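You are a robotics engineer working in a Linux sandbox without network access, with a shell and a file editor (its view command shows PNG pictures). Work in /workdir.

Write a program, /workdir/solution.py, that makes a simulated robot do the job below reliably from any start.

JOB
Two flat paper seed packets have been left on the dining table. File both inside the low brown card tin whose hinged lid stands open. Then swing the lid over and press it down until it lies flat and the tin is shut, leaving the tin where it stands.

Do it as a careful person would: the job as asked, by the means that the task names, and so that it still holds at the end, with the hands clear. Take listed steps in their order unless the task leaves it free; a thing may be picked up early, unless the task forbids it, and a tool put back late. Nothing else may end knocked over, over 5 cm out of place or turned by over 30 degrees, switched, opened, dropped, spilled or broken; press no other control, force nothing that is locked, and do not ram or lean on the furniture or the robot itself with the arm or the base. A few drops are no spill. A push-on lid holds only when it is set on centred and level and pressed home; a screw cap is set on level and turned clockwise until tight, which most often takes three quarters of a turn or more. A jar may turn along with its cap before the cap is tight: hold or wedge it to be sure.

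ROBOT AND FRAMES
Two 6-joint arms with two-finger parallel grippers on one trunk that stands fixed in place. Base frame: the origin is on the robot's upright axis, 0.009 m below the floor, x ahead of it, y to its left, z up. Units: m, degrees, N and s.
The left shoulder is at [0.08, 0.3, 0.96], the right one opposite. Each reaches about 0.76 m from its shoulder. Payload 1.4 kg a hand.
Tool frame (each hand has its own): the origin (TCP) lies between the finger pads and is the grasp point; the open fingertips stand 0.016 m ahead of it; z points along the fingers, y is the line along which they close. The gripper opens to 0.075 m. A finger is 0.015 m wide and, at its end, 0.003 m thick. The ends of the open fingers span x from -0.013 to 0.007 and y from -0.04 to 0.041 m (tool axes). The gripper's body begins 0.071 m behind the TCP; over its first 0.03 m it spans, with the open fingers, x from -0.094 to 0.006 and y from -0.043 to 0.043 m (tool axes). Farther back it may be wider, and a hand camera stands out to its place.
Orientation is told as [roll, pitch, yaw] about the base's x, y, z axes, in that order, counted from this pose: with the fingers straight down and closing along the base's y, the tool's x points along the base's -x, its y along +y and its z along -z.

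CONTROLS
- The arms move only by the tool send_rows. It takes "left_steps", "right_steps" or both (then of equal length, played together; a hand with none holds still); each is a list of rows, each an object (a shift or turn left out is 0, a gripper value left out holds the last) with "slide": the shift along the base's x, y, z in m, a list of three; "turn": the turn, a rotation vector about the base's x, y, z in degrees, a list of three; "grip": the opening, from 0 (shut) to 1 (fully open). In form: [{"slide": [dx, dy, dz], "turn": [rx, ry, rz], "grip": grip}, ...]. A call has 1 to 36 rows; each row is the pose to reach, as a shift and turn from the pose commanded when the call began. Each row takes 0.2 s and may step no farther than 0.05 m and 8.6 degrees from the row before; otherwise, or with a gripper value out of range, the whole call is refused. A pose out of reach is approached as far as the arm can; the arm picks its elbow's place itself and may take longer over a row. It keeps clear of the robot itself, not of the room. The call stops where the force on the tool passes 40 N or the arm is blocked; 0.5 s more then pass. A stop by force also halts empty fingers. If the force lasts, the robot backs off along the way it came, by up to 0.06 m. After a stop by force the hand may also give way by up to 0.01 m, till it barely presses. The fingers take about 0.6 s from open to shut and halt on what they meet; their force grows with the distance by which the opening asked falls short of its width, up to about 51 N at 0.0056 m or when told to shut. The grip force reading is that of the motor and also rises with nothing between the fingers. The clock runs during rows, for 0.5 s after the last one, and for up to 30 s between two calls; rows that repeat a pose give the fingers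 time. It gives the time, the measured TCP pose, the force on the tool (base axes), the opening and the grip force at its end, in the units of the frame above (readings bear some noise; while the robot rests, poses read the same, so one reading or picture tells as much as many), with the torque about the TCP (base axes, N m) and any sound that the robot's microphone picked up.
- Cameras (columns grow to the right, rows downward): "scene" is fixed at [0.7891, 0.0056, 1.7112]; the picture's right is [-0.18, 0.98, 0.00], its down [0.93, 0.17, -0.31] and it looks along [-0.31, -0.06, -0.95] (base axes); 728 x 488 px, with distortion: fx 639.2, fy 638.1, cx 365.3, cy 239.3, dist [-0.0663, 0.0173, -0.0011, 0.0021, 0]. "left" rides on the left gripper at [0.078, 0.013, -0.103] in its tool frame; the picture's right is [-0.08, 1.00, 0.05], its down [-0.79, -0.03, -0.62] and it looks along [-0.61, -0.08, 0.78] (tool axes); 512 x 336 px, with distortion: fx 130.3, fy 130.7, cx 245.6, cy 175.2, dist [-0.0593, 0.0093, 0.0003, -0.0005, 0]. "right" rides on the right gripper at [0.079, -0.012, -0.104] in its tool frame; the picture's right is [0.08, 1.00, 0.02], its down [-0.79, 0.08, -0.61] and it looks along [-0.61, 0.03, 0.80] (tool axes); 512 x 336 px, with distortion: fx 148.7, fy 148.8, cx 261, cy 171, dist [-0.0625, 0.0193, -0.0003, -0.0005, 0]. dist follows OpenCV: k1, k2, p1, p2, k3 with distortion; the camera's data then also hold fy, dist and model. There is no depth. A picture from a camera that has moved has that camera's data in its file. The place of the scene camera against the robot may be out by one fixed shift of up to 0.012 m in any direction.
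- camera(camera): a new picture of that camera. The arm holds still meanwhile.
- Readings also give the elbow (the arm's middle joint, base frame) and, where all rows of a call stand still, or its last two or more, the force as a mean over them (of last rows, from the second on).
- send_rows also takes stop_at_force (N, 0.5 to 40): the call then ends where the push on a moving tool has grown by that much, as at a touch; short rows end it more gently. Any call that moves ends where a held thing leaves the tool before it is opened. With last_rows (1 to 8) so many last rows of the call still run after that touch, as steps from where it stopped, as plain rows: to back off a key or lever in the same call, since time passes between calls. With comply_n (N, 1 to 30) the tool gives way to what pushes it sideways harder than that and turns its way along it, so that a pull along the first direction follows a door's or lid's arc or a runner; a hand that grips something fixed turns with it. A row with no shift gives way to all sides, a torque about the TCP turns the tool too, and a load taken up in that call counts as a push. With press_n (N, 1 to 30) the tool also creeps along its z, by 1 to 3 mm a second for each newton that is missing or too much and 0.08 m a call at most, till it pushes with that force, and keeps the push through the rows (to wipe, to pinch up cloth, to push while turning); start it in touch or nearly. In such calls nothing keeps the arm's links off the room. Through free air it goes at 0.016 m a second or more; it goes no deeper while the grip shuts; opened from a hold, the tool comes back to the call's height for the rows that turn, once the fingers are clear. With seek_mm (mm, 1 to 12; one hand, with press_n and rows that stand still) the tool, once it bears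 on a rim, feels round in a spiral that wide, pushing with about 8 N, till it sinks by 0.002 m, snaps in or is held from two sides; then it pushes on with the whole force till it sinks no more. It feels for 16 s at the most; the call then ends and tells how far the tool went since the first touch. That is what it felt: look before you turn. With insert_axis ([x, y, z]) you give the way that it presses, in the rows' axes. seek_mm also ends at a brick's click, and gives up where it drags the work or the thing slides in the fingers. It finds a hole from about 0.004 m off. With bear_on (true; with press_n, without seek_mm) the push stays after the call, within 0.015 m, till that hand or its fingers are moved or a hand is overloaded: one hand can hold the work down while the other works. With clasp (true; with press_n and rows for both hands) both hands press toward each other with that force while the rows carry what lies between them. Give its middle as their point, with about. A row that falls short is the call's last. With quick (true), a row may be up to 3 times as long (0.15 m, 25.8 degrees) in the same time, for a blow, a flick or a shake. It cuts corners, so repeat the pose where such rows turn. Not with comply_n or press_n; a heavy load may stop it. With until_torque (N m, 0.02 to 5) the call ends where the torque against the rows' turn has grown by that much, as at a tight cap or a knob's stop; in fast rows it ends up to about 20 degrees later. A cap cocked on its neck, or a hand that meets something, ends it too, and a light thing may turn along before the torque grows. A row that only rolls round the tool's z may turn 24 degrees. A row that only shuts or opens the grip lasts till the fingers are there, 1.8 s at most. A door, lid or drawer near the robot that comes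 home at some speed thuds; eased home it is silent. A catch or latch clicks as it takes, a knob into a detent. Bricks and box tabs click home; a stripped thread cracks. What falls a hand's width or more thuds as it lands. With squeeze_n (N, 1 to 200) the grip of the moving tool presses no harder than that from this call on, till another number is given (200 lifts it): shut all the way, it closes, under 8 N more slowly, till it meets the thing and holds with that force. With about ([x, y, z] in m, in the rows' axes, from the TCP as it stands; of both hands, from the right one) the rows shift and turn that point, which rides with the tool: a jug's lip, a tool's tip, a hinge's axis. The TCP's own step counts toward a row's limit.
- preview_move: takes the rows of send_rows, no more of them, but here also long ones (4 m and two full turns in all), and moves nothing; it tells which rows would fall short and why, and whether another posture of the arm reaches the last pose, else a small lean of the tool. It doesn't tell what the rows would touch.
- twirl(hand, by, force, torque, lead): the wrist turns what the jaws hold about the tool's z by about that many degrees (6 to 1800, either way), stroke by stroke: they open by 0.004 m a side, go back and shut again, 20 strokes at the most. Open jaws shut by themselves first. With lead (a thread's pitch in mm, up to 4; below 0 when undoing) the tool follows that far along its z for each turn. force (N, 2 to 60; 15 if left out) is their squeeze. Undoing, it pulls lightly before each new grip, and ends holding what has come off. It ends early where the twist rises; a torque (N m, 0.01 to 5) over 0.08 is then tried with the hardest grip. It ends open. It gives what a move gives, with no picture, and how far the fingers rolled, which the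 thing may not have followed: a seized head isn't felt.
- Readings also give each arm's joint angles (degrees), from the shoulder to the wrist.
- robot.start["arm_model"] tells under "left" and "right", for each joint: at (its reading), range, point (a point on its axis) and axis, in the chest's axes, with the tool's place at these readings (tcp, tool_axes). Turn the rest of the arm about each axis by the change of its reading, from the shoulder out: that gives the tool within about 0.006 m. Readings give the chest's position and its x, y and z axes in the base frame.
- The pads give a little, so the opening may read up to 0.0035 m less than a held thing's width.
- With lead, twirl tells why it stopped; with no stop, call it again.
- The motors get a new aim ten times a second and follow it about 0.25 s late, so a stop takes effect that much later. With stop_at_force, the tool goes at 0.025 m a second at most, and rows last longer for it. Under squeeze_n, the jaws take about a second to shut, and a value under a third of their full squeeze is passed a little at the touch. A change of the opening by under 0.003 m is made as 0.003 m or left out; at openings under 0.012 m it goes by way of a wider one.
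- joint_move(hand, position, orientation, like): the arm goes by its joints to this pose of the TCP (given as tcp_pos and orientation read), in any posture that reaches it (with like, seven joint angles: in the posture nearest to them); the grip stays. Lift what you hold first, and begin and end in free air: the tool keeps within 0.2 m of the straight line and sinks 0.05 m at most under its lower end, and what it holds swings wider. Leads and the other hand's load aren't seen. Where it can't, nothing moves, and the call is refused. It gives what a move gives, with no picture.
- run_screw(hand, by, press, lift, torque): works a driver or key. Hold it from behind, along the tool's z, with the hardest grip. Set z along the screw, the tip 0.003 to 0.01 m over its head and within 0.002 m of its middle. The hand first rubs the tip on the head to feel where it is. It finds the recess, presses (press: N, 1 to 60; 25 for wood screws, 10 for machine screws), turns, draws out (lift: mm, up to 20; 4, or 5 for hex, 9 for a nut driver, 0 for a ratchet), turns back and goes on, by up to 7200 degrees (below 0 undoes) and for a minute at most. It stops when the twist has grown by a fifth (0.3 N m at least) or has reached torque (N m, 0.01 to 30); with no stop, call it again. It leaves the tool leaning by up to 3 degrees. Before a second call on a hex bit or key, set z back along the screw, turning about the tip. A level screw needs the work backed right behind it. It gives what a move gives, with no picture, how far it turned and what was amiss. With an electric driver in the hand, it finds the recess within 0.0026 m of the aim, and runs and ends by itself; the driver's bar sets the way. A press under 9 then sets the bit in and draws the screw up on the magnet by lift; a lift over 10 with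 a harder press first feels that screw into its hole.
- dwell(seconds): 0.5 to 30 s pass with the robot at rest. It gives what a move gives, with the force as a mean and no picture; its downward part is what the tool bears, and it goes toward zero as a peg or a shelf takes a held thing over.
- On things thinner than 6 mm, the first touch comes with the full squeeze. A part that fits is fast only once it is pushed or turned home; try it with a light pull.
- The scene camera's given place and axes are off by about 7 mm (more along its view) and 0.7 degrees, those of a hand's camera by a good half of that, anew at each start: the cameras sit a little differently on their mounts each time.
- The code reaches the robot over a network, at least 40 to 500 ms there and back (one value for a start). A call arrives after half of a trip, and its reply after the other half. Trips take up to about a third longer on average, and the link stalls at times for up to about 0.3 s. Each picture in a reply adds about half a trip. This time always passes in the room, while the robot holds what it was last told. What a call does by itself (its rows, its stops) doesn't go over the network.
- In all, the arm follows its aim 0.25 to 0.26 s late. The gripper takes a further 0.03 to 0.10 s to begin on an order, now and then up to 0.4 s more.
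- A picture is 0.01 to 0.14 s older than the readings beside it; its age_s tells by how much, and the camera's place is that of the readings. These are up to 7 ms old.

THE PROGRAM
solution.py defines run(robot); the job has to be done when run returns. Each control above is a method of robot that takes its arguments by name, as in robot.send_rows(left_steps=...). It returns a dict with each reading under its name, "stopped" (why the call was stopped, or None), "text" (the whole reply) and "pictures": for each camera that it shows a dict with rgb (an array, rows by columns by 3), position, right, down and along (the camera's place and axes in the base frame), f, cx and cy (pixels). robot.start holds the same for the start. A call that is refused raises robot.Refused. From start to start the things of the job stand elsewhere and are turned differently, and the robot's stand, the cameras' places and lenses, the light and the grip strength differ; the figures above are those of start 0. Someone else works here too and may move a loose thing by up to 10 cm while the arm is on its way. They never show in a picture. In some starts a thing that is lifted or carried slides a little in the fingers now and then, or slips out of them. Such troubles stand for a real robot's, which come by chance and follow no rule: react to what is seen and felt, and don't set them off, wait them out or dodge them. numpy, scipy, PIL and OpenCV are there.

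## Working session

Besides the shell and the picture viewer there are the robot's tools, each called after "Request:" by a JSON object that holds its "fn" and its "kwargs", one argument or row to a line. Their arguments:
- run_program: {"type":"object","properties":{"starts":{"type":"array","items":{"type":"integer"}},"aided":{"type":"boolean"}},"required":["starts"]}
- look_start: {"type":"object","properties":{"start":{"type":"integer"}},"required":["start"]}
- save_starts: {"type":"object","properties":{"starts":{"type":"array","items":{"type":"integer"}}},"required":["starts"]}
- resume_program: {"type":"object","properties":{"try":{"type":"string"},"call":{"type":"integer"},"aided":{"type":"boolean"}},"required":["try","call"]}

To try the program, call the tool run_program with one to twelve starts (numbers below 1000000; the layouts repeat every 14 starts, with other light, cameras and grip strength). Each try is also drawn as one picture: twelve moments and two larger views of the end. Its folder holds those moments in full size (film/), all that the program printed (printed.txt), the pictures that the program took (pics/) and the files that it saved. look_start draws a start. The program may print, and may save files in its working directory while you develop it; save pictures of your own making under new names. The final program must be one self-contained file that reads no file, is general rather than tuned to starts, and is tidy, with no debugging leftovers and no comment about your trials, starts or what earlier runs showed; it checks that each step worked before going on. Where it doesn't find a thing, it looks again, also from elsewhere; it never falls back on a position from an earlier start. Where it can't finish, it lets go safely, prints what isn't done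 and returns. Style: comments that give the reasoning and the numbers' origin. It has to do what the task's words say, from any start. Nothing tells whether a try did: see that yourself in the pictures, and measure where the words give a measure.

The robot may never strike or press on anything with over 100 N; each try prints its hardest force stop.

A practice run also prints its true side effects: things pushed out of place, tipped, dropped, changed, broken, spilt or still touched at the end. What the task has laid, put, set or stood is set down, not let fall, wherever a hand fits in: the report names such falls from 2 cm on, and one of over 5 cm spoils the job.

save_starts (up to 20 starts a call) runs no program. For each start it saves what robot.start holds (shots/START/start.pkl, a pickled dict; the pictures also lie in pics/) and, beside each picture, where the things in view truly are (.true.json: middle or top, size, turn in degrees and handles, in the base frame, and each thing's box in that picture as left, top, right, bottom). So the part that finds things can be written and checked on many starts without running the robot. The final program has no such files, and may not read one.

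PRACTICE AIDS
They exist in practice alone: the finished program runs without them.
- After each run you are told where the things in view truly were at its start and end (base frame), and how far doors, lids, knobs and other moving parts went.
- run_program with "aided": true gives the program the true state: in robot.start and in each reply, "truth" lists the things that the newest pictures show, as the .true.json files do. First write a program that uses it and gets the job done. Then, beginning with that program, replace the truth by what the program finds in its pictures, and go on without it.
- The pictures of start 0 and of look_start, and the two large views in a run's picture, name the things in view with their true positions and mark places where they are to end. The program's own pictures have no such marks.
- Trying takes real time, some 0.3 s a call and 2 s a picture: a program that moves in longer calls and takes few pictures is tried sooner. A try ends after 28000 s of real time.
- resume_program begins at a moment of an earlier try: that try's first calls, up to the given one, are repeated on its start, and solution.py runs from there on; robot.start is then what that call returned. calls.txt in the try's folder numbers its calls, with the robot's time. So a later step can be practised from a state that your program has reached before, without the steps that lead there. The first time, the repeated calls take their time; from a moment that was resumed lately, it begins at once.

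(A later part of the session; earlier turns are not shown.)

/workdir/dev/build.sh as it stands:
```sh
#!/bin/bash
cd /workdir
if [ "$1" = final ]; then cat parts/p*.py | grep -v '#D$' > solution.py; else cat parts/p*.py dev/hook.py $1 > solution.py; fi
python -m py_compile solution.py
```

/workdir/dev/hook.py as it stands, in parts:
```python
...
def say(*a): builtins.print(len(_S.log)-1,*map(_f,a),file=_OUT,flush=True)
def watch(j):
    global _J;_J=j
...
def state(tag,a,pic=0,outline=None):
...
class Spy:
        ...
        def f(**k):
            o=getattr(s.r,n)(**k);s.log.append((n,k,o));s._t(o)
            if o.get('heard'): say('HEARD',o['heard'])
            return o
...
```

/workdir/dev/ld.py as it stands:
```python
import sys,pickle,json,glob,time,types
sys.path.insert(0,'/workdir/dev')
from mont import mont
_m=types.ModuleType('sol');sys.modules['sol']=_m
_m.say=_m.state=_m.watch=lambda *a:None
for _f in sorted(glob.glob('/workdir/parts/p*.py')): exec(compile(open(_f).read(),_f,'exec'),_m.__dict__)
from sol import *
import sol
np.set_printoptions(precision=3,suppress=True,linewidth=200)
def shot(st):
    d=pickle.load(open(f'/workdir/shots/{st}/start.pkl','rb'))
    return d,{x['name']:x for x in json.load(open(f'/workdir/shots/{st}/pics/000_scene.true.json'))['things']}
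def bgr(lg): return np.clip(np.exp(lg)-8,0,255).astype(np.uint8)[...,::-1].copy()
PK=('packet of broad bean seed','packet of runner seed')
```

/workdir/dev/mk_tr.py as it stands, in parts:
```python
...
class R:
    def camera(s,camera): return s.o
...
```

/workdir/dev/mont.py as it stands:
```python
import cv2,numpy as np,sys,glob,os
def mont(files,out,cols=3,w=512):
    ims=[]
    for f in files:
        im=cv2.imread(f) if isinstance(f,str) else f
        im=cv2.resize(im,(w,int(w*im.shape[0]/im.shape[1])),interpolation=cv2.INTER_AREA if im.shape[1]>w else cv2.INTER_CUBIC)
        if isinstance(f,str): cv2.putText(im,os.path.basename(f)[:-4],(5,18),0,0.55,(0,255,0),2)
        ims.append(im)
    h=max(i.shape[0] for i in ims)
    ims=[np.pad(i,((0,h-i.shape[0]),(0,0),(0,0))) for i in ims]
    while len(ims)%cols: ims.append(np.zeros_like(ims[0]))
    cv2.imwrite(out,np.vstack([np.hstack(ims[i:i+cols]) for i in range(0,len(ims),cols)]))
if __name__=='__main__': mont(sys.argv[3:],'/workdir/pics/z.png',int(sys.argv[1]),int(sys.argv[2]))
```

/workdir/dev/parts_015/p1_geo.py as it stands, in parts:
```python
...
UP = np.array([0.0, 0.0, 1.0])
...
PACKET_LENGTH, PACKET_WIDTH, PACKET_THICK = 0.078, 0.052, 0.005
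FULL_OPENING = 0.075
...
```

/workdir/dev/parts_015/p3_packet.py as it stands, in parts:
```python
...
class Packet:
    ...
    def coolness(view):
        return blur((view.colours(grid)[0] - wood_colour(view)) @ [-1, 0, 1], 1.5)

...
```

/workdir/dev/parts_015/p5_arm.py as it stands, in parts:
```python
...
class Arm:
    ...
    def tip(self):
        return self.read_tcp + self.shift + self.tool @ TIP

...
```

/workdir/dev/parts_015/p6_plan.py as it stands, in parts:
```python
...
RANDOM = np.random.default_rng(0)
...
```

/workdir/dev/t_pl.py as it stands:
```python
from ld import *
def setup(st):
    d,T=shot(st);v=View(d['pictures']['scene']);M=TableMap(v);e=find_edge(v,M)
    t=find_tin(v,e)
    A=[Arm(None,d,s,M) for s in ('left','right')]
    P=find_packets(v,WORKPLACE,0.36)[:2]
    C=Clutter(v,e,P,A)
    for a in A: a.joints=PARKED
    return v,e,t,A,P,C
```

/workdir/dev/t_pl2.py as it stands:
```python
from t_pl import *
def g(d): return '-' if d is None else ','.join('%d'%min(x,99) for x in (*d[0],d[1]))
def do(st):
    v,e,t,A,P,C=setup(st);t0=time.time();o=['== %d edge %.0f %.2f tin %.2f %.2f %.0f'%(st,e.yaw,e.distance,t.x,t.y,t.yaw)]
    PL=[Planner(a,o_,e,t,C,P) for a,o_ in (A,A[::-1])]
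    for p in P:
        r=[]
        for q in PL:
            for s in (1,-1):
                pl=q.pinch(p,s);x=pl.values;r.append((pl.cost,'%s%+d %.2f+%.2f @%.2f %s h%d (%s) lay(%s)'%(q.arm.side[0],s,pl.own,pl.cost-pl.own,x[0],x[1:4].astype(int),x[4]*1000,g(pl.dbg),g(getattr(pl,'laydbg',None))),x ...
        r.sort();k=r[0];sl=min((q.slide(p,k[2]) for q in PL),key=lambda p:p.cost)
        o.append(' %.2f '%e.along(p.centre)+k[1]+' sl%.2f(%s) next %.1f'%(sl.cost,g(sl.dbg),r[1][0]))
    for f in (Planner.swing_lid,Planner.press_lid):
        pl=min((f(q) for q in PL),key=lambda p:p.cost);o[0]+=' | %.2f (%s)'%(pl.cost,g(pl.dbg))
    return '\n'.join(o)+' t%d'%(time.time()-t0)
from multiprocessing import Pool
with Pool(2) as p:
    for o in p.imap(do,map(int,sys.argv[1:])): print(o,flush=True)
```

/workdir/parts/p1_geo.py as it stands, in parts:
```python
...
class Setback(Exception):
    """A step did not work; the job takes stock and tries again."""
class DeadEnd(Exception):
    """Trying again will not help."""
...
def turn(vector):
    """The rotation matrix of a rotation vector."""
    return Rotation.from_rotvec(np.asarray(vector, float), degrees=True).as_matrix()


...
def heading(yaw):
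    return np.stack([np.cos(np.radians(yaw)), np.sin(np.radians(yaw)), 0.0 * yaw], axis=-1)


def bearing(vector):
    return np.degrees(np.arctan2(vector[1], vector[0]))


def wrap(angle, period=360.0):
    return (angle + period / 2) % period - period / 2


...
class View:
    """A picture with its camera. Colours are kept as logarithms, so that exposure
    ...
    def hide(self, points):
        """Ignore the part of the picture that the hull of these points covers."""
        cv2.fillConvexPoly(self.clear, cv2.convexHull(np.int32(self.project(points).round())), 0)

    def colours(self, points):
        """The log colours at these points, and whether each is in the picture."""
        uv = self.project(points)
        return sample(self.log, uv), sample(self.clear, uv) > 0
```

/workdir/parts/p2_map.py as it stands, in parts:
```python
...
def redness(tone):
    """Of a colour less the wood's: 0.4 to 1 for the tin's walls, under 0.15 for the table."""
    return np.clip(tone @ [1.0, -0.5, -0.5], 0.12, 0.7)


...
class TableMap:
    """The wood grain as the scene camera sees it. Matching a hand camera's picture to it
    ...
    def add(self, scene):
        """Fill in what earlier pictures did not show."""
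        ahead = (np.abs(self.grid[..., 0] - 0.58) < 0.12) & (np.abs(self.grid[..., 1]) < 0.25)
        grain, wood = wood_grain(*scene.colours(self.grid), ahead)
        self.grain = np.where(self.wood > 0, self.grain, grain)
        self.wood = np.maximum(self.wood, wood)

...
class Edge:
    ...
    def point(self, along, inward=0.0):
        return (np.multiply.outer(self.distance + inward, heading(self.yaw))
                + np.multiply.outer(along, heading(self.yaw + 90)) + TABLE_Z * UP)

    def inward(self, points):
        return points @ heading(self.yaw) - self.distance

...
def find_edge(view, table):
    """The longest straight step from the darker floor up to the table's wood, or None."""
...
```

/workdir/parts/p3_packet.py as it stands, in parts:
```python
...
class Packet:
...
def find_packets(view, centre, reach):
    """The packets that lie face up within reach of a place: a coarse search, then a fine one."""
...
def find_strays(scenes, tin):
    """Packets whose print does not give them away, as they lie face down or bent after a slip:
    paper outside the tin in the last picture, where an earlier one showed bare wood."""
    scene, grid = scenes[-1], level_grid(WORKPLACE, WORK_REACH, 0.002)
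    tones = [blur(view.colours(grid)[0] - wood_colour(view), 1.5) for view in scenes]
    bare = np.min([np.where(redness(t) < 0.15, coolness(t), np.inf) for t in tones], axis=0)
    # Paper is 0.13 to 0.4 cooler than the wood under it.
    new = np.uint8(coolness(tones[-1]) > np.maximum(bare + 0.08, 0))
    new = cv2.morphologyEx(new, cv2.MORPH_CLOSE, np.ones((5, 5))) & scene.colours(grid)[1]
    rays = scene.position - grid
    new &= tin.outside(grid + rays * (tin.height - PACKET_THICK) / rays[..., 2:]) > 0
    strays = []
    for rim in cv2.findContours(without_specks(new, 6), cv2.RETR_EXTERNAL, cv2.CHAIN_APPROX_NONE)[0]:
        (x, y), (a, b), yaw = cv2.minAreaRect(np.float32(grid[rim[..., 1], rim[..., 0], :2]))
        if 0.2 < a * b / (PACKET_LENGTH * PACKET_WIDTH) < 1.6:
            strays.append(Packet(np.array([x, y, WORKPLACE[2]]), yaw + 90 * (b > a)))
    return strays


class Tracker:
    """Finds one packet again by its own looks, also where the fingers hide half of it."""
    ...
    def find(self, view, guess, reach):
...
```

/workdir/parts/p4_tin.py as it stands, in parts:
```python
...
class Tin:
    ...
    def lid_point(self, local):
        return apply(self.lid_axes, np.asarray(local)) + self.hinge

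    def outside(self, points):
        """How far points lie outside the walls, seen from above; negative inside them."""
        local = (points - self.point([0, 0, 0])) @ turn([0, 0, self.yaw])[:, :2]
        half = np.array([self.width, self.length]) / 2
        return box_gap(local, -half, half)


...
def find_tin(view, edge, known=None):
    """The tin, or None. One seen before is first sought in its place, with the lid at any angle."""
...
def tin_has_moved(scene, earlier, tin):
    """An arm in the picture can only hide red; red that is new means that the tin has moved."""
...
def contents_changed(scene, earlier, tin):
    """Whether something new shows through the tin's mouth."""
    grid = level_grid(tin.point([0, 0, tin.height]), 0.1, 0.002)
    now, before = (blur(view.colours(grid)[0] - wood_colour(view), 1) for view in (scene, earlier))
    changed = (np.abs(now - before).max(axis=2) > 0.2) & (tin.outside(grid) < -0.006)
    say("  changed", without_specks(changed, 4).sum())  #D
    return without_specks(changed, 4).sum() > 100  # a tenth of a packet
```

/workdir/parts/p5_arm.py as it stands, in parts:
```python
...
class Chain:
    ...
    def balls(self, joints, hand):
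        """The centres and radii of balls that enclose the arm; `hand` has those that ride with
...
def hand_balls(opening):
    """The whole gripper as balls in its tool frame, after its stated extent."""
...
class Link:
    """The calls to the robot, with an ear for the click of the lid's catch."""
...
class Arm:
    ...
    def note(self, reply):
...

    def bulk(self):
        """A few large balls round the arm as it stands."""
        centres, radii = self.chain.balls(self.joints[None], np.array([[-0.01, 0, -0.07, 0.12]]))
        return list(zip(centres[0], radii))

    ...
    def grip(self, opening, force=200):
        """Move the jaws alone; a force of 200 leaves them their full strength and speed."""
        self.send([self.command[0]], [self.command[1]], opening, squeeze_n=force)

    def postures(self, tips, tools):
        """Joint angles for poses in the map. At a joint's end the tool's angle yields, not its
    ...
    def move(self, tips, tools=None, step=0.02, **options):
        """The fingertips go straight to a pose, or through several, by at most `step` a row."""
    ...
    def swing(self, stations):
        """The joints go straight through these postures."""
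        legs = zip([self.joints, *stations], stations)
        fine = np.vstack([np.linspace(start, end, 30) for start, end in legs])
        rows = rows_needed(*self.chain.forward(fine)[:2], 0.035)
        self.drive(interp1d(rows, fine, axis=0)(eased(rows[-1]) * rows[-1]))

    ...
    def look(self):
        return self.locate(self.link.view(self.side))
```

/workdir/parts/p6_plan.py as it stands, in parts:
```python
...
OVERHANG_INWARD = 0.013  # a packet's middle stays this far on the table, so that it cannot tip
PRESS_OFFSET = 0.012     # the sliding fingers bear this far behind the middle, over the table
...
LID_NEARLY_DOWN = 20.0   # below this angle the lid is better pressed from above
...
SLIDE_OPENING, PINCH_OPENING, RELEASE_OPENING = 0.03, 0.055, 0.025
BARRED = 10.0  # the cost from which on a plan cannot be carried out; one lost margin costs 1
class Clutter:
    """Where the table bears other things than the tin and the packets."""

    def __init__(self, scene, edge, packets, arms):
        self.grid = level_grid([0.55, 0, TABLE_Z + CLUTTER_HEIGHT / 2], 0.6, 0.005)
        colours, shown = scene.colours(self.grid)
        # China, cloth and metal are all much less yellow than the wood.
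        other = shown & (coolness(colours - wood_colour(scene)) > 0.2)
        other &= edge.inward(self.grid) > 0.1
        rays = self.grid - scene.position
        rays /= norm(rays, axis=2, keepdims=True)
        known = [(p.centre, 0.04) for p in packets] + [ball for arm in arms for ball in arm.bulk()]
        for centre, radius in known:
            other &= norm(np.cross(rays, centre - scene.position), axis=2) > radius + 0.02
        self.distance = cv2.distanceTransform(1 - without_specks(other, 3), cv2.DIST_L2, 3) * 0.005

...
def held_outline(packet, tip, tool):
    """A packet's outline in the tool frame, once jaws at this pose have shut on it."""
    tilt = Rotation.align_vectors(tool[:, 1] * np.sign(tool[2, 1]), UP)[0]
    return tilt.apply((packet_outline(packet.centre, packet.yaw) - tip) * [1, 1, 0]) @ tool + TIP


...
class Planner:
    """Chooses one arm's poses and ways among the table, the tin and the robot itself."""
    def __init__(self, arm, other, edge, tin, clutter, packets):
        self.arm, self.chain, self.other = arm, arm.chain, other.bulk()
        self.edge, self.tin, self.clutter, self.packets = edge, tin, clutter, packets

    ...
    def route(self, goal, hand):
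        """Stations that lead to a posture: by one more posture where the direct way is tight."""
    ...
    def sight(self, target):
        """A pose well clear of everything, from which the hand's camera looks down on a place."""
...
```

```bash
cd /workdir && cat > parts/p7_job.py <<'EOF'


# ---------------------------------------------------------------- the job

PACKETS = 2
ROUNDS = 20  # five do the job; the rest are for setbacks
PARKED = np.array([0.0, 5.0, 88.0, 84.0, 90.0, 0.0])  # drawn up and back, out of the picture
HOLD = 8  # N: ample for a few grams, and kind to the seed


class Job:
    def __init__(self, robot):
        self.link = Link(robot)
        self.table = TableMap(View(robot.start["pictures"]["scene"]))
        self.arms = [Arm(self.link, robot.start, side, self.table) for side in ("left", "right")]
        self.edge = self.tin = self.clutter = None
        self.scenes = []          # the scene camera's picture at each survey
        self.packets = []         # those outside the tin
        self.filed = 0
        self.unconfirmed = False  # a packet has left the hand at the tin, but was not yet seen in it
        self.load = None          # the plan by which the packet in hand was taken, and its outline
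        self.presses = 0

    def planner(self, arm):
        other, = (a for a in self.arms if a is not arm)
        return Planner(arm, other, self.edge, self.tin, self.clutter, self.packets)

    def plan(self, step, *details):
        """The better arm's plan for a step."""
        return min((step(self.planner(arm), *details) for arm in self.arms), key=lambda p: p.cost)

    def approach(self, plan):
        """Go to a plan's first pose and return the hand camera's view from there."""
        arm = plan.arm
        say("plan", arm.side, "cost %.2f" % plan.cost, plan.values, plan.dbg and (plan.dbg[0].clip(max=99).astype(int), int(plan.dbg[1])))  #D
        if plan.cost >= BARRED:
            raise Setback("neither arm has clear poses for the next step")
        hand = hand_balls(arm.opening)
        if self.load:
            hand = np.vstack([hand, np.insert(self.load[1], 3, 0.01, axis=1)])
        arm.swing(self.planner(arm).route(arm.postures(plan.tips[:1], plan.tools[:1])[0], hand))
        return arm.look()

    def park(self, arm):
        if np.abs(arm.joints - PARKED).max() > 3:
            if self.clutter:
                arm.swing(self.planner(arm).route(PARKED, hand_balls(arm.opening)))
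            else:  # before the first survey the hands stand high, and this way only lifts them
                arm.swing([PARKED])
        if arm.opening < FULL_OPENING - 0.002:
            arm.grip(FULL_OPENING)

    def calibrate(self, arm):
        """A hand that has not yet found the map, or seen its own fingertips against a light
        ground, looks down at one place of the table after another."""
        for share in RANDOM.permutation([0.25, 0.5, 0.75]):
            if not (arm.located and all(arm.fingertip_rays)):
                along = np.interp(share, (0, 1), self.edge.ends)
                plan = self.planner(arm).sight(self.edge.point(along, 0.12))
                if plan.cost < 1:
                    self.approach(plan)

    # ------------------------------------------------------------ taking stock

    def seek(self, name, finder):
        """What the finder makes of the scene camera's picture, else of either hand's."""
        found = finder(self.scenes[-1])
        for arm in self.arms:
            found = found or finder(arm.look())
        if not found:
            raise Setback(f"the {name} is not to be seen")
        return found

    def loose_packets(self, view, found):
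        """Those that lie on the table and outside the tin, each with its tracker."""
        return [replace(p, tracker=Tracker(view, p)) for p in found
                if self.edge.inward(p.centre) > 0 and self.tin.outside(p.centre) > 0]

    def search_by_hand(self):
        """Look down on all sides of the tin, whose lid may hide a packet from the scene camera."""
        for yaw in (0.0, 180.0, 60.0, -60.0, 120.0, -120.0):
            spot = self.tin.point(0.19 * heading(yaw) + PACKET_THICK * UP)
            plan = self.plan(Planner.sight, spot)
            if plan.cost < 1:
                view = self.approach(plan)
                self.park(plan.arm)
                if packets := self.loose_packets(view, find_packets(view, spot, 0.2)):
                    return packets
        return []

    def survey(self):
        """Take stock with the arms out of the way."""
        for arm in self.arms:
            self.park(arm)
        scene = self.link.view("scene")
        self.scenes.append(scene)
        self.table.add(scene)
        self.edge = self.edge or self.seek("table's edge", lambda view: find_edge(view, self.table))
        self.tin = self.seek("tin", lambda view: find_tin(view, self.edge, self.tin))
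        self.packets = self.loose_packets(scene, find_packets(scene, WORKPLACE, WORK_REACH))
        for stray in self.loose_packets(scene, find_strays(self.scenes, self.tin)):
            if (self.filed + len(self.packets) < PACKETS
                    and all(norm(stray.centre - p.centre) > 0.04 for p in self.packets)):
                self.packets.append(stray)
        self.clutter = Clutter(scene, self.edge, self.packets, self.arms)
        if self.unconfirmed and contents_changed(scene, self.scenes[-2], self.tin):
            self.filed, self.unconfirmed = self.filed + 1, False
        if not self.packets and self.filed < PACKETS:
            self.packets = self.search_by_hand()
            # One that was let go at the tin and lies nowhere round it is in it, behind a wall.
            self.filed, self.unconfirmed = self.filed + self.unconfirmed, False
        self.filed = max(0, min(self.filed, PACKETS - len(self.packets)))
        self.unconfirmed &= self.filed + len(self.packets) < PACKETS
        say("survey", self.edge if len(self.scenes) == 1 else "", "filed", self.filed, self.unconfirmed, self.packets)  #D

    def check_tin(self):
        if tin_has_moved(self.link.view("scene"), self.scenes[-1], self.tin):
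            raise Setback("the tin is no longer where it was")

    # ------------------------------------------------------------ the packets

    def slide(self, plan, packet, along):
        """Slide a packet under two fingertips until one end juts over the table's edge."""
        arm, tips, tools, edge, tracker = plan.arm, plan.tips, plan.tools, self.edge, packet.tracker
        spot = tips[1] - packet.centre
        packet = tracker.find(self.approach(plan), packet, 0.025)
        for height, opening in ((0.025, FULL_OPENING), (0.008, SLIDE_OPENING)):
            arm.move(packet.centre + spot + height * UP, tools[1], opening=opening)
            packet = tracker.find(arm.look(), packet, 0.008)
        # The pads grip paper far better than the table does, so some 2 N are enough.
        push, sink = -1.5 * UP, -PACKET_THICK / 2 * UP
        goal = aim = edge.point(along, OVERHANG_INWARD) + PACKET_THICK * UP
        try:
            arm.move(packet.centre + spot + sink, tools[1], step=0.003, push=push)
            arm.move(tips[2:-1] + sink, tools[2:-1], step=0.008, push=push)
            packet = Packet(tips[-2] - PRESS_OFFSET * heading(edge.yaw),
                            packet.yaw + bearing(tools[-1][:, 1]) - bearing(tools[1][:, 1]))
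            for tries_left in range(4, -1, -1):
                packet = tracker.find(arm.look(), packet, 0.025)
                state("drag", arm)  #D
                square = wrap(edge.yaw - packet.yaw, 180)
                if not tries_left or (-0.003 < edge.inward(packet.centre) - OVERHANG_INWARD < 0.005
                                      and norm(packet.centre - goal) < 0.012 and abs(square) < 12):
                    break
                spot = turn([0, 0, square]) @ (arm.tip - packet.centre) * [1, 1, 0]
                if norm(spot - (PRESS_OFFSET + 0.004) * heading(edge.yaw)) > 0.018:
                    raise Setback("the packet is slipping from under the fingers")
                spun = bearing(arm.tool[:, 1]) + square - bearing(tools[-1][:, 1])
                arm.move(aim + spot + sink, turn([0, 0, spun]) @ tools[-1], step=0.005, push=push)
                # Friction holds the soft wrist back by some mm, so each new try aims farther.
                aim = aim + 0.002 * (goal - packet.centre) / norm(goal - packet.centre)
                packet = Packet(goal, packet.yaw + square)
        finally:
            arm.move(arm.tip, push=push)  # a strained arm would flick the packet as it lifts
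            arm.move(arm.tip + 0.05 * UP, step=0.008)
        arm.grip(FULL_OPENING)
        packet = tracker.find(arm.look(), packet, 0.015)
        if (edge.inward(packet.centre) > OVERHANG_INWARD + 0.008
                or norm(packet.centre - goal) > 0.025):
            raise Setback("the packet did not come to its place at the edge")
        return packet

    def pinch(self, plan, packet):
        """Take the jutting end by its faces and lift the packet in over the table."""
        arm, tool, edge = plan.arm, plan.tools[0], self.edge
        self.approach(plan)
        tips = plan.tips + (edge.along(packet.centre) - plan.values[0]) * heading(edge.yaw + 90)
        arm.move(tips[1], tool, opening=PINCH_OPENING)
        packet.tracker.find(arm.look(), packet, 0.015)
        try:
            arm.move(tips[2], tool, step=0.01)
            arm.move(tips[3], tool, step=0.008)
            arm.grip(0, HOLD)
            state("gripped", arm, 1)  #D
            if not arm.holds_packet:
                raise Setback("the jaws missed the packet")
        except Setback:
            arm.grip(PINCH_OPENING)
            arm.move(tips[[2, 1]], tool, step=0.008)
            raise
        self.load = plan, held_outline(packet, arm.tip, arm.tool)
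        arm.move(tips[[4, 0]], tool, step=0.012)
        state("lifted", arm, 1, self.load[1])  #D

    def pick(self, packet):
        """Take a packet at that place of the edge which suits sliding, pinching and laying best."""
        pinches = [self.planner(arm).pinch(packet, side) for arm in self.arms for side in (1, -1)]
        options = []
        for pinch in sorted(pinches, key=lambda p: p.cost):
            if all(pinch.cost < cost for cost, _, _ in options):
                slide = self.plan(Planner.slide, packet, pinch.values[0])
                options.append((pinch.cost + slide.cost, slide, pinch))
        _, slide, pinch = min(options, key=lambda option: option[0])
        packet = self.slide(slide, packet, pinch.values[0])
        if slide.arm is not pinch.arm:
            self.park(slide.arm)
        self.calibrate(pinch.arm)
        self.pinch(pinch, packet)

    def check_hold(self, arm):
        if not arm.holds_packet:
            raise Setback("the packet has slipped out of the jaws")

    def lay(self):
        """Lay the packet in hand on the tin's floor."""
        pinch, outline = self.load
        self.check_hold(pinch.arm)
        plan = self.planner(pinch.arm).lay(outline)
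        arm, tips, tool = plan.arm, plan.tips, plan.tools[0]
        self.approach(plan)
        state("over", arm, 0, outline)  #D
        self.check_hold(arm)
        self.check_tin()
        try:
            arm.move(tips[:2], tool, step=0.01)
            arm.look()
            arm.move(tips[2], tool, step=0.005)
            state("down", arm, 1, outline)  #D
            arm.grip(RELEASE_OPENING)
            self.load, self.unconfirmed = None, True
            arm.move(tips[3], tool, step=0.005)
        finally:
            arm.move(arm.tip + max(tips[4, 2] - arm.tip[2], 0) * UP, step=0.012)
        state("out", arm, 1)  #D
        arm.grip(0, HOLD)
        state("empty", arm)  #D
        if arm.holds_packet:
            self.load, self.unconfirmed = (pinch, outline), False
            raise Setback("the packet came out again on the lower finger")

    def unload(self):
        """After a setback: note where the packet slipped out, or set it down on the table."""
        if not self.load:
            return
        pinch, arm = self.load[0], self.load[0].arm
        arm.grip(0, HOLD)
        if arm.holds_packet:
            self.approach(pinch)
            gaps = self.planner(arm).gaps(arm.joints[None], hand_balls(RELEASE_OPENING), self.tin)
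            arm.move(arm.tip - max(gaps[:2].min() - 0.01, 0) * UP, step=0.008)
            arm.grip(RELEASE_OPENING)
            self.load = None
            arm.move(arm.tip - 0.03 * arm.tool[:, 2] + 0.01 * UP, step=0.008)
        else:
            self.load, self.unconfirmed = None, self.tin.outside(arm.tip) < PACKET_LENGTH

    # ------------------------------------------------------------ the lid

    def approach_lid(self, step):
        plan = self.plan(step)
        self.calibrate(plan.arm)
        plan.arm.grip(0)
        self.approach(plan)
        self.check_tin()
        return plan.arm, plan.tips, plan.tools

    def swing_lid(self):
        """Push the lid over with the shut fingers, which keep to one spot of it."""
        arm, tips, tools = self.approach_lid(Planner.swing_lid)
        spot = (tips[2] - self.tin.hinge) @ self.tin.lid_axes * [1, 1, 0] + 0.004 * UP
        arc = replace(self.tin, lid=np.linspace(self.tin.lid, LID_NEARLY_DOWN, len(tools) - 2))
        arm.move(tips[:3], tools[:3], step=0.01)
        arm.move(arc.lid_point(spot), tools[2:], step=0.008)
        self.tin.lid = LID_NEARLY_DOWN
        arm.move(tips[-1] + 0.03 * UP, tools[-1])
        state("swung", arm, 1)  #D

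    def press_lid(self):
        """Press the lid's free edge, harder step by step, until the catch clicks."""
        if self.presses == 3:
            raise DeadEnd("the lid's catch does not click")
        arm, (above, spot), (tool, _) = self.approach_lid(Planner.press_lid)
        arm.move(spot + 0.05 * UP, tool)
        arm.look()
        self.presses += 1
        try:
            arm.move(spot, tool, step=0.005)
            for force in (4, 8, 12, 16, 21, 26, 32):  # a catch takes up to about 25 N
                arm.move(spot, tool, push=-force * UP)
                state(f"press {force}", arm)  #D
                if self.link.clicked:
                    break
            arm.move(spot, tool, push=-UP)  # a wrist that is still bent would drag the tin
        finally:
            arm.move(above, tool, step=0.01)

    # ------------------------------------------------------------ the whole

    def advance(self):
        """Take stock and do the next thing; True once nothing is left."""
        self.unload()
        self.survey()
        if self.packets:
            if self.tin.lid < 45:
                raise DeadEnd("the lid is down while a packet lies outside")
            # The one nearer the edge goes first, or it could be in the other's way.
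            self.pick(min(self.packets, key=lambda p: self.edge.inward(p.centre)))
            self.lay()
        elif self.filed < PACKETS:
            raise DeadEnd("a packet is nowhere to be seen")
        elif self.tin.lid > LID_NEARLY_DOWN + 8:  # the picture tells the angle to some degrees
            self.swing_lid()
        elif not self.link.clicked:
            self.press_lid()
        else:
            return True
        return False

    def give_up(self, why):
        for step in (self.unload, *(partial(self.park, arm) for arm in self.arms)):
            with suppress(Setback):
                step()
        print(f"Not done, as {why}: {self.filed} of {PACKETS} packets are filed,"
              " and the lid is not latched.")


def run(robot):
    job = Job(robot)
    watch(job)  #D
    for _ in range(ROUNDS):
        try:
            if job.advance():
                print("Both packets are filed and the lid has clicked shut.")
                return
        except DeadEnd as why:
            job.give_up(why)
            return
        except Setback as trouble:
            print(f"Trying again: {trouble}.")
            say("SETBACK", trouble)  #D
    job.give_up("there were too many setbacks")
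EOF
dev/build.sh && cd dev && cat > t_sv.py <<'EOF'
from ld import *
# replay the surveys of a run
for r in sys.argv[1:]:
    L=pickle.load(open(f'/workdir/runs/{r}/log.pkl','rb'));M=TableMap(View(L[0][2]['pictures']['scene']));S=[];e=t=None
    for i,(n,k,o) in enumerate(L[:170]):
        if n=='send_rows': last=o
        if n=='camera' and k['camera']=='scene' and min(last['left_tcp_pos'][2],last['right_tcp_pos'][2])>1:
            v=View(o['pictures']['scene']);S.append(v);M.add(v);e=e or find_edge(v,M);t0=time.time();t=find_tin(v,e,t)
            print(r,i,np.array(astuple(t)),round(time.time()-t0,1),[(p.centre[:2],round(p.yaw)) for p in find_strays(S,t)],len(S)>1 and (int(contents_changed(v,S[-2],t)),int(tin_has_moved(v,S[-2],t))))
EOF
python t_sv.py 015_start2 015_start7 015_start1 | sed 's/array//g'
```

```text
015_start2 3 [ 0.537 -0.017 -4.7    0.161 87.203] 2.7 [] False
015_start2 9 [ 0.537 -0.017 -4.689  0.161 87.198] 0.4 [(([0.385, 0.302]), 172)] (0, 0)
015_start2 53 [ 0.537 -0.017 -4.62   0.161 87.461] 0.4 [] (1, 0)
015_start2 108 [ 0.536 -0.018 -4.544  0.162 87.65 ] 0.1 [] (1, 0)
015_start2 115 [ 0.536 -0.017 -4.468  0.162 86.168] 0.4 [] (0, 0)
015_start2 124 [ 0.536 -0.017 -4.405  0.162 84.807] 0.2 [] (0, 0)
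015_start2 131 [ 0.547  0.008  8.173  0.162 88.171] 2.4 [(([0.465, 0.395]), 0)] (1, 1)
015_start2 140 [ 0.548  0.008  8.246  0.162 88.071] 0.8 [(([0.465, 0.4  ]), 0)] (0, 0)
015_start2 154 [ 0.551  0.01   8.561  0.162 88.115] 0.2 [(([ 0.468, -0.029]), 87), (([0.465, 0.395]), 0)] (1, 0)
015_start2 168 [ 0.553  0.01   8.813  0.162 87.964] 0.3 [(([ 0.493, -0.111]), 162), (([ 0.473, -0.027]), 90), (([0.466, 0.4  ]), 0)] (0, 0)
015_start7 3 [ 0.437 -0.032 22.605  0.166 92.924] 2.3 [] False
015_start7 15 [ 0.437 -0.032 22.613  0.166 92.886] 0.2 [] (0, 0)
015_start7 42 [ 0.437 -0.032 22.607  0.166 92.892] 0.7 [(([0.578, 0.238]), 135)] (0, 0)
015_start7 84 [ 0.437 -0.032 22.436  0.166 93.108] 0.7 [] (1, 0)
015_start7 122 [ 0.465  0.01  -3.049  0.166 92.68 ] 3.4 [] (1, 1)
015_start7 164 [ 0.465  0.01  -3.114  0.166 92.997] 0.5 [] (1, 0)
015_start7 168 [ 0.465  0.01  -3.104  0.166 93.032] 2.1 [] (0, 0)
015_start1 3 [  0.644   0.047 -90.25    0.16   99.988] 3.4 [] False
015_start1 46 [  0.644   0.047 -89.973   0.16  101.531] 0.4 [] (1, 0)
015_start1 88 [  0.644   0.048 -90.113   0.16  101.71 ] 0.5 [] (1, 0)
015_start1 99 [  0.644   0.046 -89.98    0.161  19.476] 0.2 [] (1, 1)
015_start1 111 [  0.643   0.026 -91.644   0.162  -2.959] 3.4 [] (1, 0)
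```

```bash
cd /workdir && python - <<'EOF'
def sub(p,*pairs):
    s=open(p).read()
    for a,b in zip(pairs[::2],pairs[1::2]):
        assert s.count(a)==1,(p,a,s.count(a));s=s.replace(a,b)
    open(p,'w').write(s)
sub('parts/p1_geo.py','''    def colours(self, points):''','''    def without(self, balls):
        """This view from above, blind to what lies within 0.015 m of these (centre, radius)."""
        other = copy.copy(self)
        other.clear = self.clear.copy()
        for centre, radius in balls:
            other.hide(centre + (radius + 0.015) * heading(np.arange(0, 360, 30)))
        return other

    def colours(self, points):''')
sub('parts/p5_arm.py','''    def bulk(self):
        """A few large balls round the arm as it stands."""
        centres, radii = self.chain.balls(self.joints[None], np.array([[-0.01, 0, -0.07, 0.12]]))
''','''    def bulk(self, hand):
        """The balls round the arm as it stands, each as centre and radius."""
        centres, radii = self.chain.balls(self.joints[None], hand)
''')
sub('parts/p6_plan.py','''    def __init__(self, scene, edge, packets, arms):''','''    def __init__(self, scene, edge, packets):''',
'''        colours, shown = scene.colours(self.grid)
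''','''        colours, shown = scene.without((p.centre, 0.045) for p in packets).colours(self.grid)
''','''        rays = self.grid - scene.position
        rays /= norm(rays, axis=2, keepdims=True)
        known = [(p.centre, 0.04) for p in packets] + [ball for arm in arms for ball in arm.bulk()]
        for centre, radius in known:
            other &= norm(np.cross(rays, centre - scene.position), axis=2) > radius + 0.02
''','','''        self.arm, self.chain, self.other = arm, arm.chain, other.bulk()
''','''        self.arm, self.chain = arm, arm.chain
        self.other = other.bulk(np.array([[-0.01, 0, -0.07, 0.12]]))  # its whole hand as one ball
''')
sub('parts/p3_packet.py','''    bare = np.min([np.where(redness(t) < 0.15, coolness(t), np.inf) for t in tones], axis=0)
''','''    bare = np.min([np.where(cv2.dilate(redness(t), np.ones((9, 9))) < 0.2, coolness(t), np.inf)
                   for t in tones], axis=0)
''')
sub('parts/p7_job.py','''        scene = self.link.view("scene")
        self.scenes.append(scene)
''','''        arms = [ball for arm in self.arms for ball in arm.bulk(hand_balls(arm.opening))]
        scene = self.link.view("scene").without(arms)
        self.scenes.append(scene)
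''','self.packets, self.arms)','self.packets)')
open('dev/ed.py','w').write('''def sub(p,*pairs):
    p='/workdir/parts/'+[f for f in __import__('os').listdir('/workdir/parts') if f.startswith(p)][0];s=open(p).read()
    for a,b in zip(pairs[::2],pairs[1::2]):
        assert s.count(a)==1,(p,a,s.count(a));s=s.replace(a,b)
    open(p,'w').write(s)
''')
EOF
cd dev; sed -i 's/Clutter(v,e,P,A)/Clutter(v.without([b for a in A for b in a.bulk(hand_balls(0.075))]),e,P)/' t_pl.py
cat > t_sv.py <<'EOF'
from ld import *
# replay the surveys of a run
ims=[]
for r in sys.argv[1:]:
    L=pickle.load(open(f'/workdir/runs/{r}/log.pkl','rb'));M=TableMap(View(L[0][2]['pictures']['scene']));S=[];e=t=None
    A=[Arm(None,L[0][2],s,M) for s in ('left','right')]
    for i,(n,k,o) in enumerate(L[:170]):
        if n=='send_rows': [a.note(o) for a in A]
        if n=='camera' and k['camera']=='scene' and all(np.abs(a.joints-PARKED).max()<4 for a in A):
            v=View(o['pictures']['scene']).without([b for a in A for b in a.bulk(hand_balls(a.opening))]);S.append(v);M.add(v);e=e or find_edge(v,M);t=find_tin(v,e,t)
            st=find_strays(S,t)
            if st: print(r,i,[(p.centre[:2],round(p.yaw)) for p in st])
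    im=bgr(S[0].log);im[S[0].clear==0]//=2;ims.append(im)
mont(ims,'/workdir/pics/z.png',3,400)
EOF
python t_sv.py 015_start2 015_start7 015_start1 015_start10 015_start12 015_start3 | sed 's/array//g'
```

```text
015_start2 9 [(([0.385, 0.301]), 172)]
015_start7 42 [(([0.581, 0.235]), 135)]
015_start7 122 [(([ 0.354, -0.072]), 142)]
015_start10 53 [(([ 0.552, -0.399]), 171), (([ 0.543, -0.439]), 180)]
015_start10 93 [(([ 0.34, -0.27]), 27)]
```

View /workdir/pics/z.png

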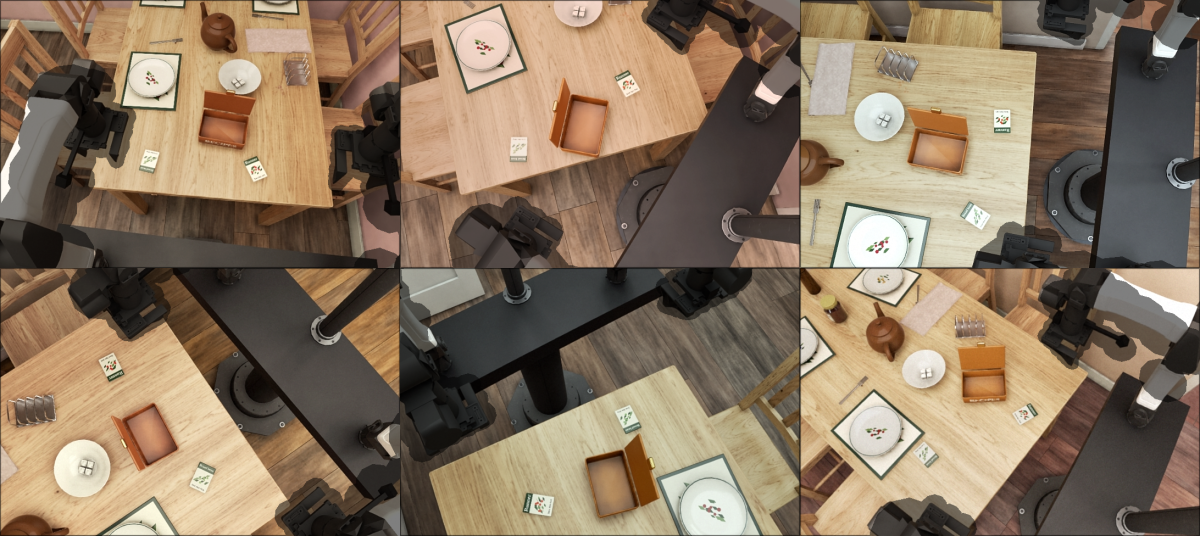

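```bash
cd /workdir/dev && python - <<'EOF'
from ed import sub
sub('p7','''        """Look down on all sides of the tin, whose lid may hide a packet from the scene camera."""
        for yaw in (0.0, 180.0, 60.0, -60.0, 120.0, -120.0):
            spot = self.tin.point(0.19 * heading(yaw) + PACKET_THICK * UP)
            plan''','''        """Look down where the tin or a parked hand may hide a packet from the scene camera."""
        round_tin = self.tin.point(0.19 * heading(np.array([0, 180, 60, -60, 120, -120])))
        at_sides = self.edge.point(np.array(self.edge.ends), 0.1)
        for spot in np.vstack([round_tin, at_sides]) + PACKET_THICK * UP:
            plan''')
EOF
./build.sh && OMP_NUM_THREADS=1 python t_pl2.py 11 4
```

```text
== 11 edge 5 0.37 tin 0.53 0.07 14 | 0.10 (76,41,14,95,23,11) | 0.02 (73,27,20,99,99,11)
 -0.14 l+1 0.29+0.90 @-0.17 [-85  20   0] h92 (13,30,65,27,99,11) lay(22,10,13,99,99,11) sl0.26(37,29,34,99,57,11) next 2.2
 0.16 r-1 0.25+0.99 @0.15 [85 16  0] h98 (12,18,47,22,99,11) lay(27,11,18,58,99,11) sl1.73(12,29,17,99,-25,10) next 1.8 t18
== 4 edge -5 0.40 tin 0.63 -0.06 -2 | 0.73 (43,42,4,80,47,9) | 0.48 (74,27,20,99,99,10)
 -0.22 l+1 0.24+1.25 @-0.21 [-84  15   1] h90 (12,67,99,46,99,14) lay(37,13,18,93,91,8) sl0.33(32,60,64,99,56,11) next 2.4
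 0.20 r-1 0.23+0.99 @0.20 [84 15  1] h100 (12,63,95,54,99,11) lay(32,12,19,99,82,11) sl0.06(41,99,99,99,74,18) next 2.5 t15
```

Request:
{"fn": "run_program", "kwargs": {
  "starts": [14,15,16,17,18,19,20,22,23,24,25,27],
  "aided": true
}}

```text
start 14: the program ran to its end; ended at 313 s after 119 calls; force stops 0; side effects: none; picture: runs/016_start14/film.png
truly, at the start (base frame, m): packet of broad bean seed middle [0.575, 0.177, 0.761], turned 174.0 degrees; recipes tin middle [0.646, -0.005, 0.786], turned 15.0 degrees; packet of runner seed middle [0.593, -0.255, 0.761], turned -101.0 degrees; recipes tin lid middle [0.628, 0.064, 0.879], turned to 97.4 degrees (shut 0.0, open 105.0); tea plate middle [0.81, 0.232, 0.774], turned -175.0 degrees; place mat middle [0.81, 0.232, 0.761], turned -175.0 degrees; sugar lump middle [0.797, -0.15, 0.779], turned -42.0 degrees
truly, at the end (base frame, m): packet of broad bean seed middle [0.613, -0.009, 0.766]; recipes tin middle [0.646, -0.005, 0.786], turned 15.0 degrees; recipes tin lid middle [0.647, -0.009, 0.816], turned to -0.0 degrees (shut 0.0, open 105.0)
truly, parts that move: recipes tin lid turns from 0 (shut) to 105 (open) degrees: 97.4 at the start, -0 to 97.5 on the way, -0 at the end
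Both packets are filed and the lid has clicked shut.

start 15: the program ran to its end; ended at 384 s after 137 calls; force stops 0; side effects: none; picture: runs/016_start15/film.png
truly, at the start (base frame, m): packet of broad bean seed middle [0.504, 0.211, 0.745], turned -112.0 degrees; recipes tin middle [0.65, 0.044, 0.769], turned -180.0 degrees; packet of runner seed middle [0.478, -0.091, 0.745], turned 11.0 degrees; recipes tin lid middle [0.65, -0.027, 0.858], turned to 100.0 degrees (shut 0.0, open 105.0)
truly, at the end (base frame, m): packet of broad bean seed middle [0.646, 0.05, 0.753]; recipes tin middle [0.65, 0.044, 0.769], turned -180.0 degrees; packet of runner seed middle [0.648, 0.051, 0.751]; recipes tin lid middle [0.65, 0.048, 0.798], turned to -0.0 degrees (shut 0.0, open 105.0)
truly, parts that move: recipes tin lid turns from 0 (shut) to 105 (open) degrees: 100 at the start, -0 to 100.1 on the way, -0 at the end
Both packets are filed and the lid has clicked shut.

start 16: the program ran to its end; ended at 263 s after 117 calls; force stops 0; side effects: none; picture: runs/016_start16/film.png
truly, at the start (base frame, m): packet of broad bean seed middle [0.403, 0.231, 0.757], turned 83.0 degrees; recipes tin middle [0.539, -0.009, 0.78], turned -95.0 degrees; packet of runner seed middle [0.414, -0.127, 0.757], turned -62.0 degrees; recipes tin lid middle [0.596, -0.014, 0.868], turned to 88.5 degrees (shut 0.0, open 105.0); sugar lump middle [0.729, -0.053, 0.775], turned 41.0 degrees; sugar lump middle [0.743, -0.069, 0.775], turned 41.0 degrees; sugar bowl middle [0.743, -0.055, 0.787], turned 41.0 degrees; toast rack middle [0.827, -0.278, 0.786], turned 5.0 degrees; sugar lump middle [0.744, -0.04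, 0.775], turned 41.0 degrees; sugar lump middle [0.757, -0.057, 0.775], turned 41.0 degrees
truly, at the end (base frame, m): packet of broad bean seed middle [0.516, 0.001, 0.761]; recipes tin middle [0.539, -0.009, 0.78], turned -95.0 degrees; packet of runner seed middle [0.527, -0.01, 0.763]; recipes tin lid middle [0.535, -0.009, 0.808], turned to -0.0 degrees (shut 0.0, open 105.0)
truly, parts that move: recipes tin lid turns from 0 (shut) to 105 (open) degrees: 88.5 at the start, 0 to 88.5 on the way, -0 at the end
Both packets are filed and the lid has clicked shut.

start 17: the program ran to its end; ended at 318 s after 142 calls; force stops 0; side effects: none; picture: runs/016_start17/film.png
truly, at the start (base frame, m): packet of broad bean seed middle [0.59, 0.146, 0.76], turned 79.0 degrees; recipes tin middle [0.557, -0.163, 0.782], turned -145.0 degrees; packet of runner seed middle [0.381, -0.157, 0.76], turned 153.0 degrees; recipes tin lid middle [0.598, -0.221, 0.865], turned to 103.9 degrees (shut 0.0, open 105.0)
truly, at the end (base frame, m): packet of broad bean seed middle [0.562, -0.15, 0.764]; recipes tin middle [0.557, -0.163, 0.782], turned -145.0 degrees; recipes tin lid middle [0.555, -0.16, 0.81], turned to -0.0 degrees (shut 0.0, open 105.0)
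truly, parts that move: recipes tin lid turns from 0 (shut) to 105 (open) degrees: 103.9 at the start, -0 to 104 on the way, -0 at the end
Trying again: the packet is slipping from under the fingers.
Both packets are filed and the lid has clicked shut.

start 18: the program ran to its end; ended at 280 s after 122 calls; force stops 0; side effects: none; picture: runs/016_start18/film.png
truly, at the start (base frame, m): packet of broad bean seed middle [0.481, 0.156, 0.76], turned -105.0 degrees; recipes tin middle [0.624, -0.059, 0.783], turned -91.0 degrees; packet of runner seed middle [0.641, -0.273, 0.76], turned 86.0 degrees; recipes tin lid middle [0.685, -0.06, 0.87], turned to 92.5 degrees (shut 0.0, open 105.0); sugar lump middle [0.81, -0.187, 0.778], turned 19.0 degrees; sugar lump middle [0.817, -0.207, 0.778], turned 19.0 degrees; sugar bowl middle [0.822, -0.194, 0.79], turned 19.0 degrees
truly, at the end (base frame, m): packet of broad bean seed middle [0.608, -0.051, 0.764]; recipes tin middle [0.624, -0.058, 0.783], turned -91.0 degrees; packet of runner seed middle [0.611, -0.073, 0.766]; recipes tin lid middle [0.62, -0.058, 0.811], turned to -0.0 degrees (shut 0.0, open 105.0)
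truly, parts that move: recipes tin lid turns from 0 (shut) to 105 (open) degrees: 92.5 at the start, -0 to 92.5 on the way, -0 at the end
Both packets are filed and the lid has clicked shut.

start 19: the program ran to its end; ended at 357 s after 125 calls; force stops 0; side effects: none; picture: runs/016_start19/film.png
truly, at the start (base frame, m): packet of broad bean seed middle [0.595, 0.11, 0.749], turned -30.0 degrees; recipes tin middle [0.547, -0.054, 0.773], turned -11.0 degrees; packet of runner seed middle [0.462, -0.256, 0.749], turned 136.0 degrees; recipes tin lid middle [0.56, 0.019, 0.865], turned to 100.0 degrees (shut 0.0, open 105.0); toast rack middle [0.744, -0.394, 0.778], turned -44.0 degrees; sugar lump middle [0.782, -0.207, 0.766], turned -9.0 degrees; sugar lump middle [0.786, -0.186, 0.766], turned -9.0 degrees; sugar bowl middle [0.793, -0.199, 0.778], turned -9.0 degrees; sugar lump middle [0.801, -0.211, 0.766], turned -9.0 degrees; sugar lump middle [0.805, -0.19, 0.766], turned -9.0 degrees
truly, at the end (base frame, m): recipes tin middle [0.547, -0.054, 0.773], turned -11.0 degrees; recipes tin lid middle [0.546, -0.058, 0.803], turned to -0.0 degrees (shut 0.0, open 105.0)
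truly, parts that move: recipes tin lid turns from 0 (shut) to 105 (open) degrees: 100 at the start, -0 to 100.1 on the way, -0 at the end
Trying again: the packet is no longer where it was.
Both packets are filed and the lid has clicked shut.

start 20: the program ran to its end; ended at 275 s after 114 calls; force stops 0; side effects: none; picture: runs/016_start20/film.png
truly, at the start (base frame, m): packet of broad bean seed middle [0.44, 0.093, 0.755], turned 145.0 degrees; recipes tin middle [0.578, -0.006, 0.778], turned -26.0 degrees; packet of runner seed middle [0.497, -0.156, 0.755], turned 84.0 degrees; recipes tin lid middle [0.608, 0.056, 0.863], turned to 100.0 degrees (shut 0.0, open 105.0)
truly, at the end (base frame, m): recipes tin middle [0.578, -0.006, 0.778], turned -26.0 degrees; recipes tin lid middle [0.576, -0.01, 0.806], turned to -0.0 degrees (shut 0.0, open 105.0)
truly, parts that move: recipes tin lid turns from 0 (shut) to 105 (open) degrees: 100 at the start, -0 to 100.1 on the way, -0 at the end
Both packets are filed and the lid has clicked shut.

start 22: the program ran to its end; ended at 1089 s after 415 calls; force stops 0; side effects: none; picture: runs/016_start22/film.png
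truly, at the start (base frame, m): packet of broad bean seed middle [0.518, 0.097, 0.754], turned 89.0 degrees; recipes tin middle [0.529, -0.109, 0.777], turned 163.0 degrees; packet of runner seed middle [0.338, -0.247, 0.754], turned 11.0 degrees; recipes tin lid middle [0.506, -0.181, 0.866], turned to 103.1 degrees (shut 0.0, open 105.0); toast rack middle [0.762, -0.358, 0.783], turned -34.0 degrees; sugar lump middle [0.736, -0.14, 0.771], turned -43.0 degrees; tea plate middle [0.748, 0.161, 0.766], turned -177.0 degrees; sugar lump middle [0.749, -0.153, 0.771], turned -43.0 degrees; place mat middle [0.748, 0.161, 0.754], turned -177.0 degrees; sugar bowl middle [0.75, -0.139, 0.783], turned -43.0 degrees; sugar lump middle [0.751, -0.125, 0.771], turned -43.0 degrees; sugar lump middle [0.765, -0.138, 0.771], turned -43.0 degrees
truly, at the end (base frame, m): packet of broad bean seed middle [0.518, 0.097, 0.754], turned 89.0 degrees; recipes tin middle [0.529, -0.109, 0.777], turned 163.0 degrees; packet of runner seed middle [0.315, -0.21, 0.745]; recipes tin lid middle [0.506, -0.181, 0.866], turned to 103.1 degrees (shut 0.0, open 105.0)
truly, parts that move: recipes tin lid turns from 0 (shut) to 105 (open) degrees: 103.1 at the start, 103.1 to 103.1 on the way, 103.1 at the end
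Trying again: there is no clear way for the arm.
Trying again: there is no clear way for the arm.
Trying again: the packet is slipping from under the fingers.
Trying again: the packet is no longer where it was.
Trying again: the packet is no longer where it was.
Trying again: the packet is no longer where it was.
Trying again: the packet is no longer where it was.
Trying again: the packet is no longer where it was.
Trying again: the packet is no longer where it was.
Trying again: the packet is no longer where it was.
Trying again: the packet is no longer where it was.
Trying again: the packet is slipping from under the fingers.
Trying again: the packet is no longer where it was.
Trying again: the packet is slipping from under the fingers.
Trying again: the packet is no longer where it was.
Trying again: the packet is no longer where it was.
Trying again: the packet is slipping from under the fingers.
Trying again: the packet is no longer where it was.
Trying again: the packet is no longer where it was.
Trying again: the packet is no longer where it was.
Not done, as there were too many setbacks: 0 of 2 packets are filed, and the lid is not latched.

start 23: the program ran to its end; ended at 465 s after 160 calls; force stops 0; side effects: none; picture: runs/016_start23/film.png
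truly, at the start (base frame, m): packet of broad bean seed middle [0.519, 0.262, 0.745], turned -152.0 degrees; recipes tin middle [0.556, -0.102, 0.768], turned 25.0 degrees; packet of runner seed middle [0.383, -0.174, 0.745], turned -55.0 degrees; recipes tin lid middle [0.526, -0.039, 0.858], turned to 97.1 degrees (shut 0.0, open 105.0)
truly, at the end (base frame, m): recipes tin middle [0.556, -0.102, 0.768], turned 25.0 degrees; recipes tin lid middle [0.557, -0.106, 0.798], turned to -0.0 degrees (shut 0.0, open 105.0)
truly, parts that move: recipes tin lid turns from 0 (shut) to 105 (open) degrees: 97.1 at the start, -0 to 97.1 on the way, -0 at the end
Trying again: the packet is slipping from under the fingers.
Trying again: the packet is no longer where it was.
Both packets are filed and the lid has clicked shut.

start 24: the program ran to its end; ended at 272 s after 116 calls; force stops 0; side effects: none; picture: runs/016_start24/film.png
truly, at the start (base frame, m): packet of broad bean seed middle [0.483, 0.1, 0.76], turned 116.0 degrees; recipes tin middle [0.52, -0.089, 0.782], turned -101.0 degrees; packet of runner seed middle [0.489, -0.327, 0.76], turned -11.0 degrees; recipes tin lid middle [0.575, -0.099, 0.866], turned to 89.1 degrees (shut 0.0, open 105.0)
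truly, at the end (base frame, m): packet of broad bean seed middle [0.509, -0.099, 0.764]; recipes tin middle [0.52, -0.089, 0.782], turned -101.0 degrees; packet of runner seed middle [0.51, -0.067, 0.766]; recipes tin lid middle [0.516, -0.088, 0.809], turned to -0.0 degrees (shut 0.0, open 105.0)
truly, parts that move: recipes tin lid turns from 0 (shut) to 105 (open) degrees: 89.1 at the start, -0 to 89.1 on the way, -0 at the end
Both packets are filed and the lid has clicked shut.

start 25: the program ran to its end; ended at 329 s after 123 calls; force stops 0; side effects: none; picture: runs/016_start25/film.png
truly, at the start (base frame, m): packet of broad bean seed middle [0.601, 0.221, 0.749], turned -112.0 degrees; recipes tin middle [0.513, 0.071, 0.771], turned -77.0 degrees; packet of runner seed middle [0.564, -0.083, 0.749], turned 56.0 degrees; recipes tin lid middle [0.582, 0.087, 0.855], turned to 102.9 degrees (shut 0.0, open 105.0)
truly, at the end (base frame, m): packet of broad bean seed middle [0.512, 0.053, 0.754]; recipes tin middle [0.513, 0.071, 0.771], turned -77.0 degrees; packet of runner seed middle [0.508, 0.078, 0.752]; recipes tin lid middle [0.51, 0.07, 0.799], turned to -0.0 degrees (shut 0.0, open 105.0)
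truly, parts that move: recipes tin lid turns from 0 (shut) to 105 (open) degrees: 102.9 at the start, -0 to 103 on the way, -0 at the end
Trying again: the packet is no longer where it was.
Both packets are filed and the lid has clicked shut.

start 27: the program ran to its end; ended at 330 s after 114 calls; force stops 0; side effects: none; picture: runs/016_start27/film.png
truly, at the start (base frame, m): packet of broad bean seed middle [0.403, 0.154, 0.762], turned -130.0 degrees; recipes tin middle [0.579, 0.02, 0.786], turned -14.0 degrees; packet of runner seed middle [0.476, -0.234, 0.762], turned -46.0 degrees; recipes tin lid middle [0.598, 0.096, 0.878], turned to 103.6 degrees (shut 0.0, open 105.0); tea plate middle [0.807, 0.214, 0.775], turned 171.0 degrees; place mat middle [0.807, 0.214, 0.762], turned 171.0 degrees
truly, at the end (base frame, m): recipes tin middle [0.579, 0.02, 0.786], turned -14.0 degrees; recipes tin lid middle [0.578, 0.016, 0.817], turned to -0.0 degrees (shut 0.0, open 105.0)
truly, parts that move: recipes tin lid turns from 0 (shut) to 105 (open) degrees: 103.6 at the start, -0 to 103.7 on the way, -0 at the end
Both packets are filed and the lid has clicked shut.
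```

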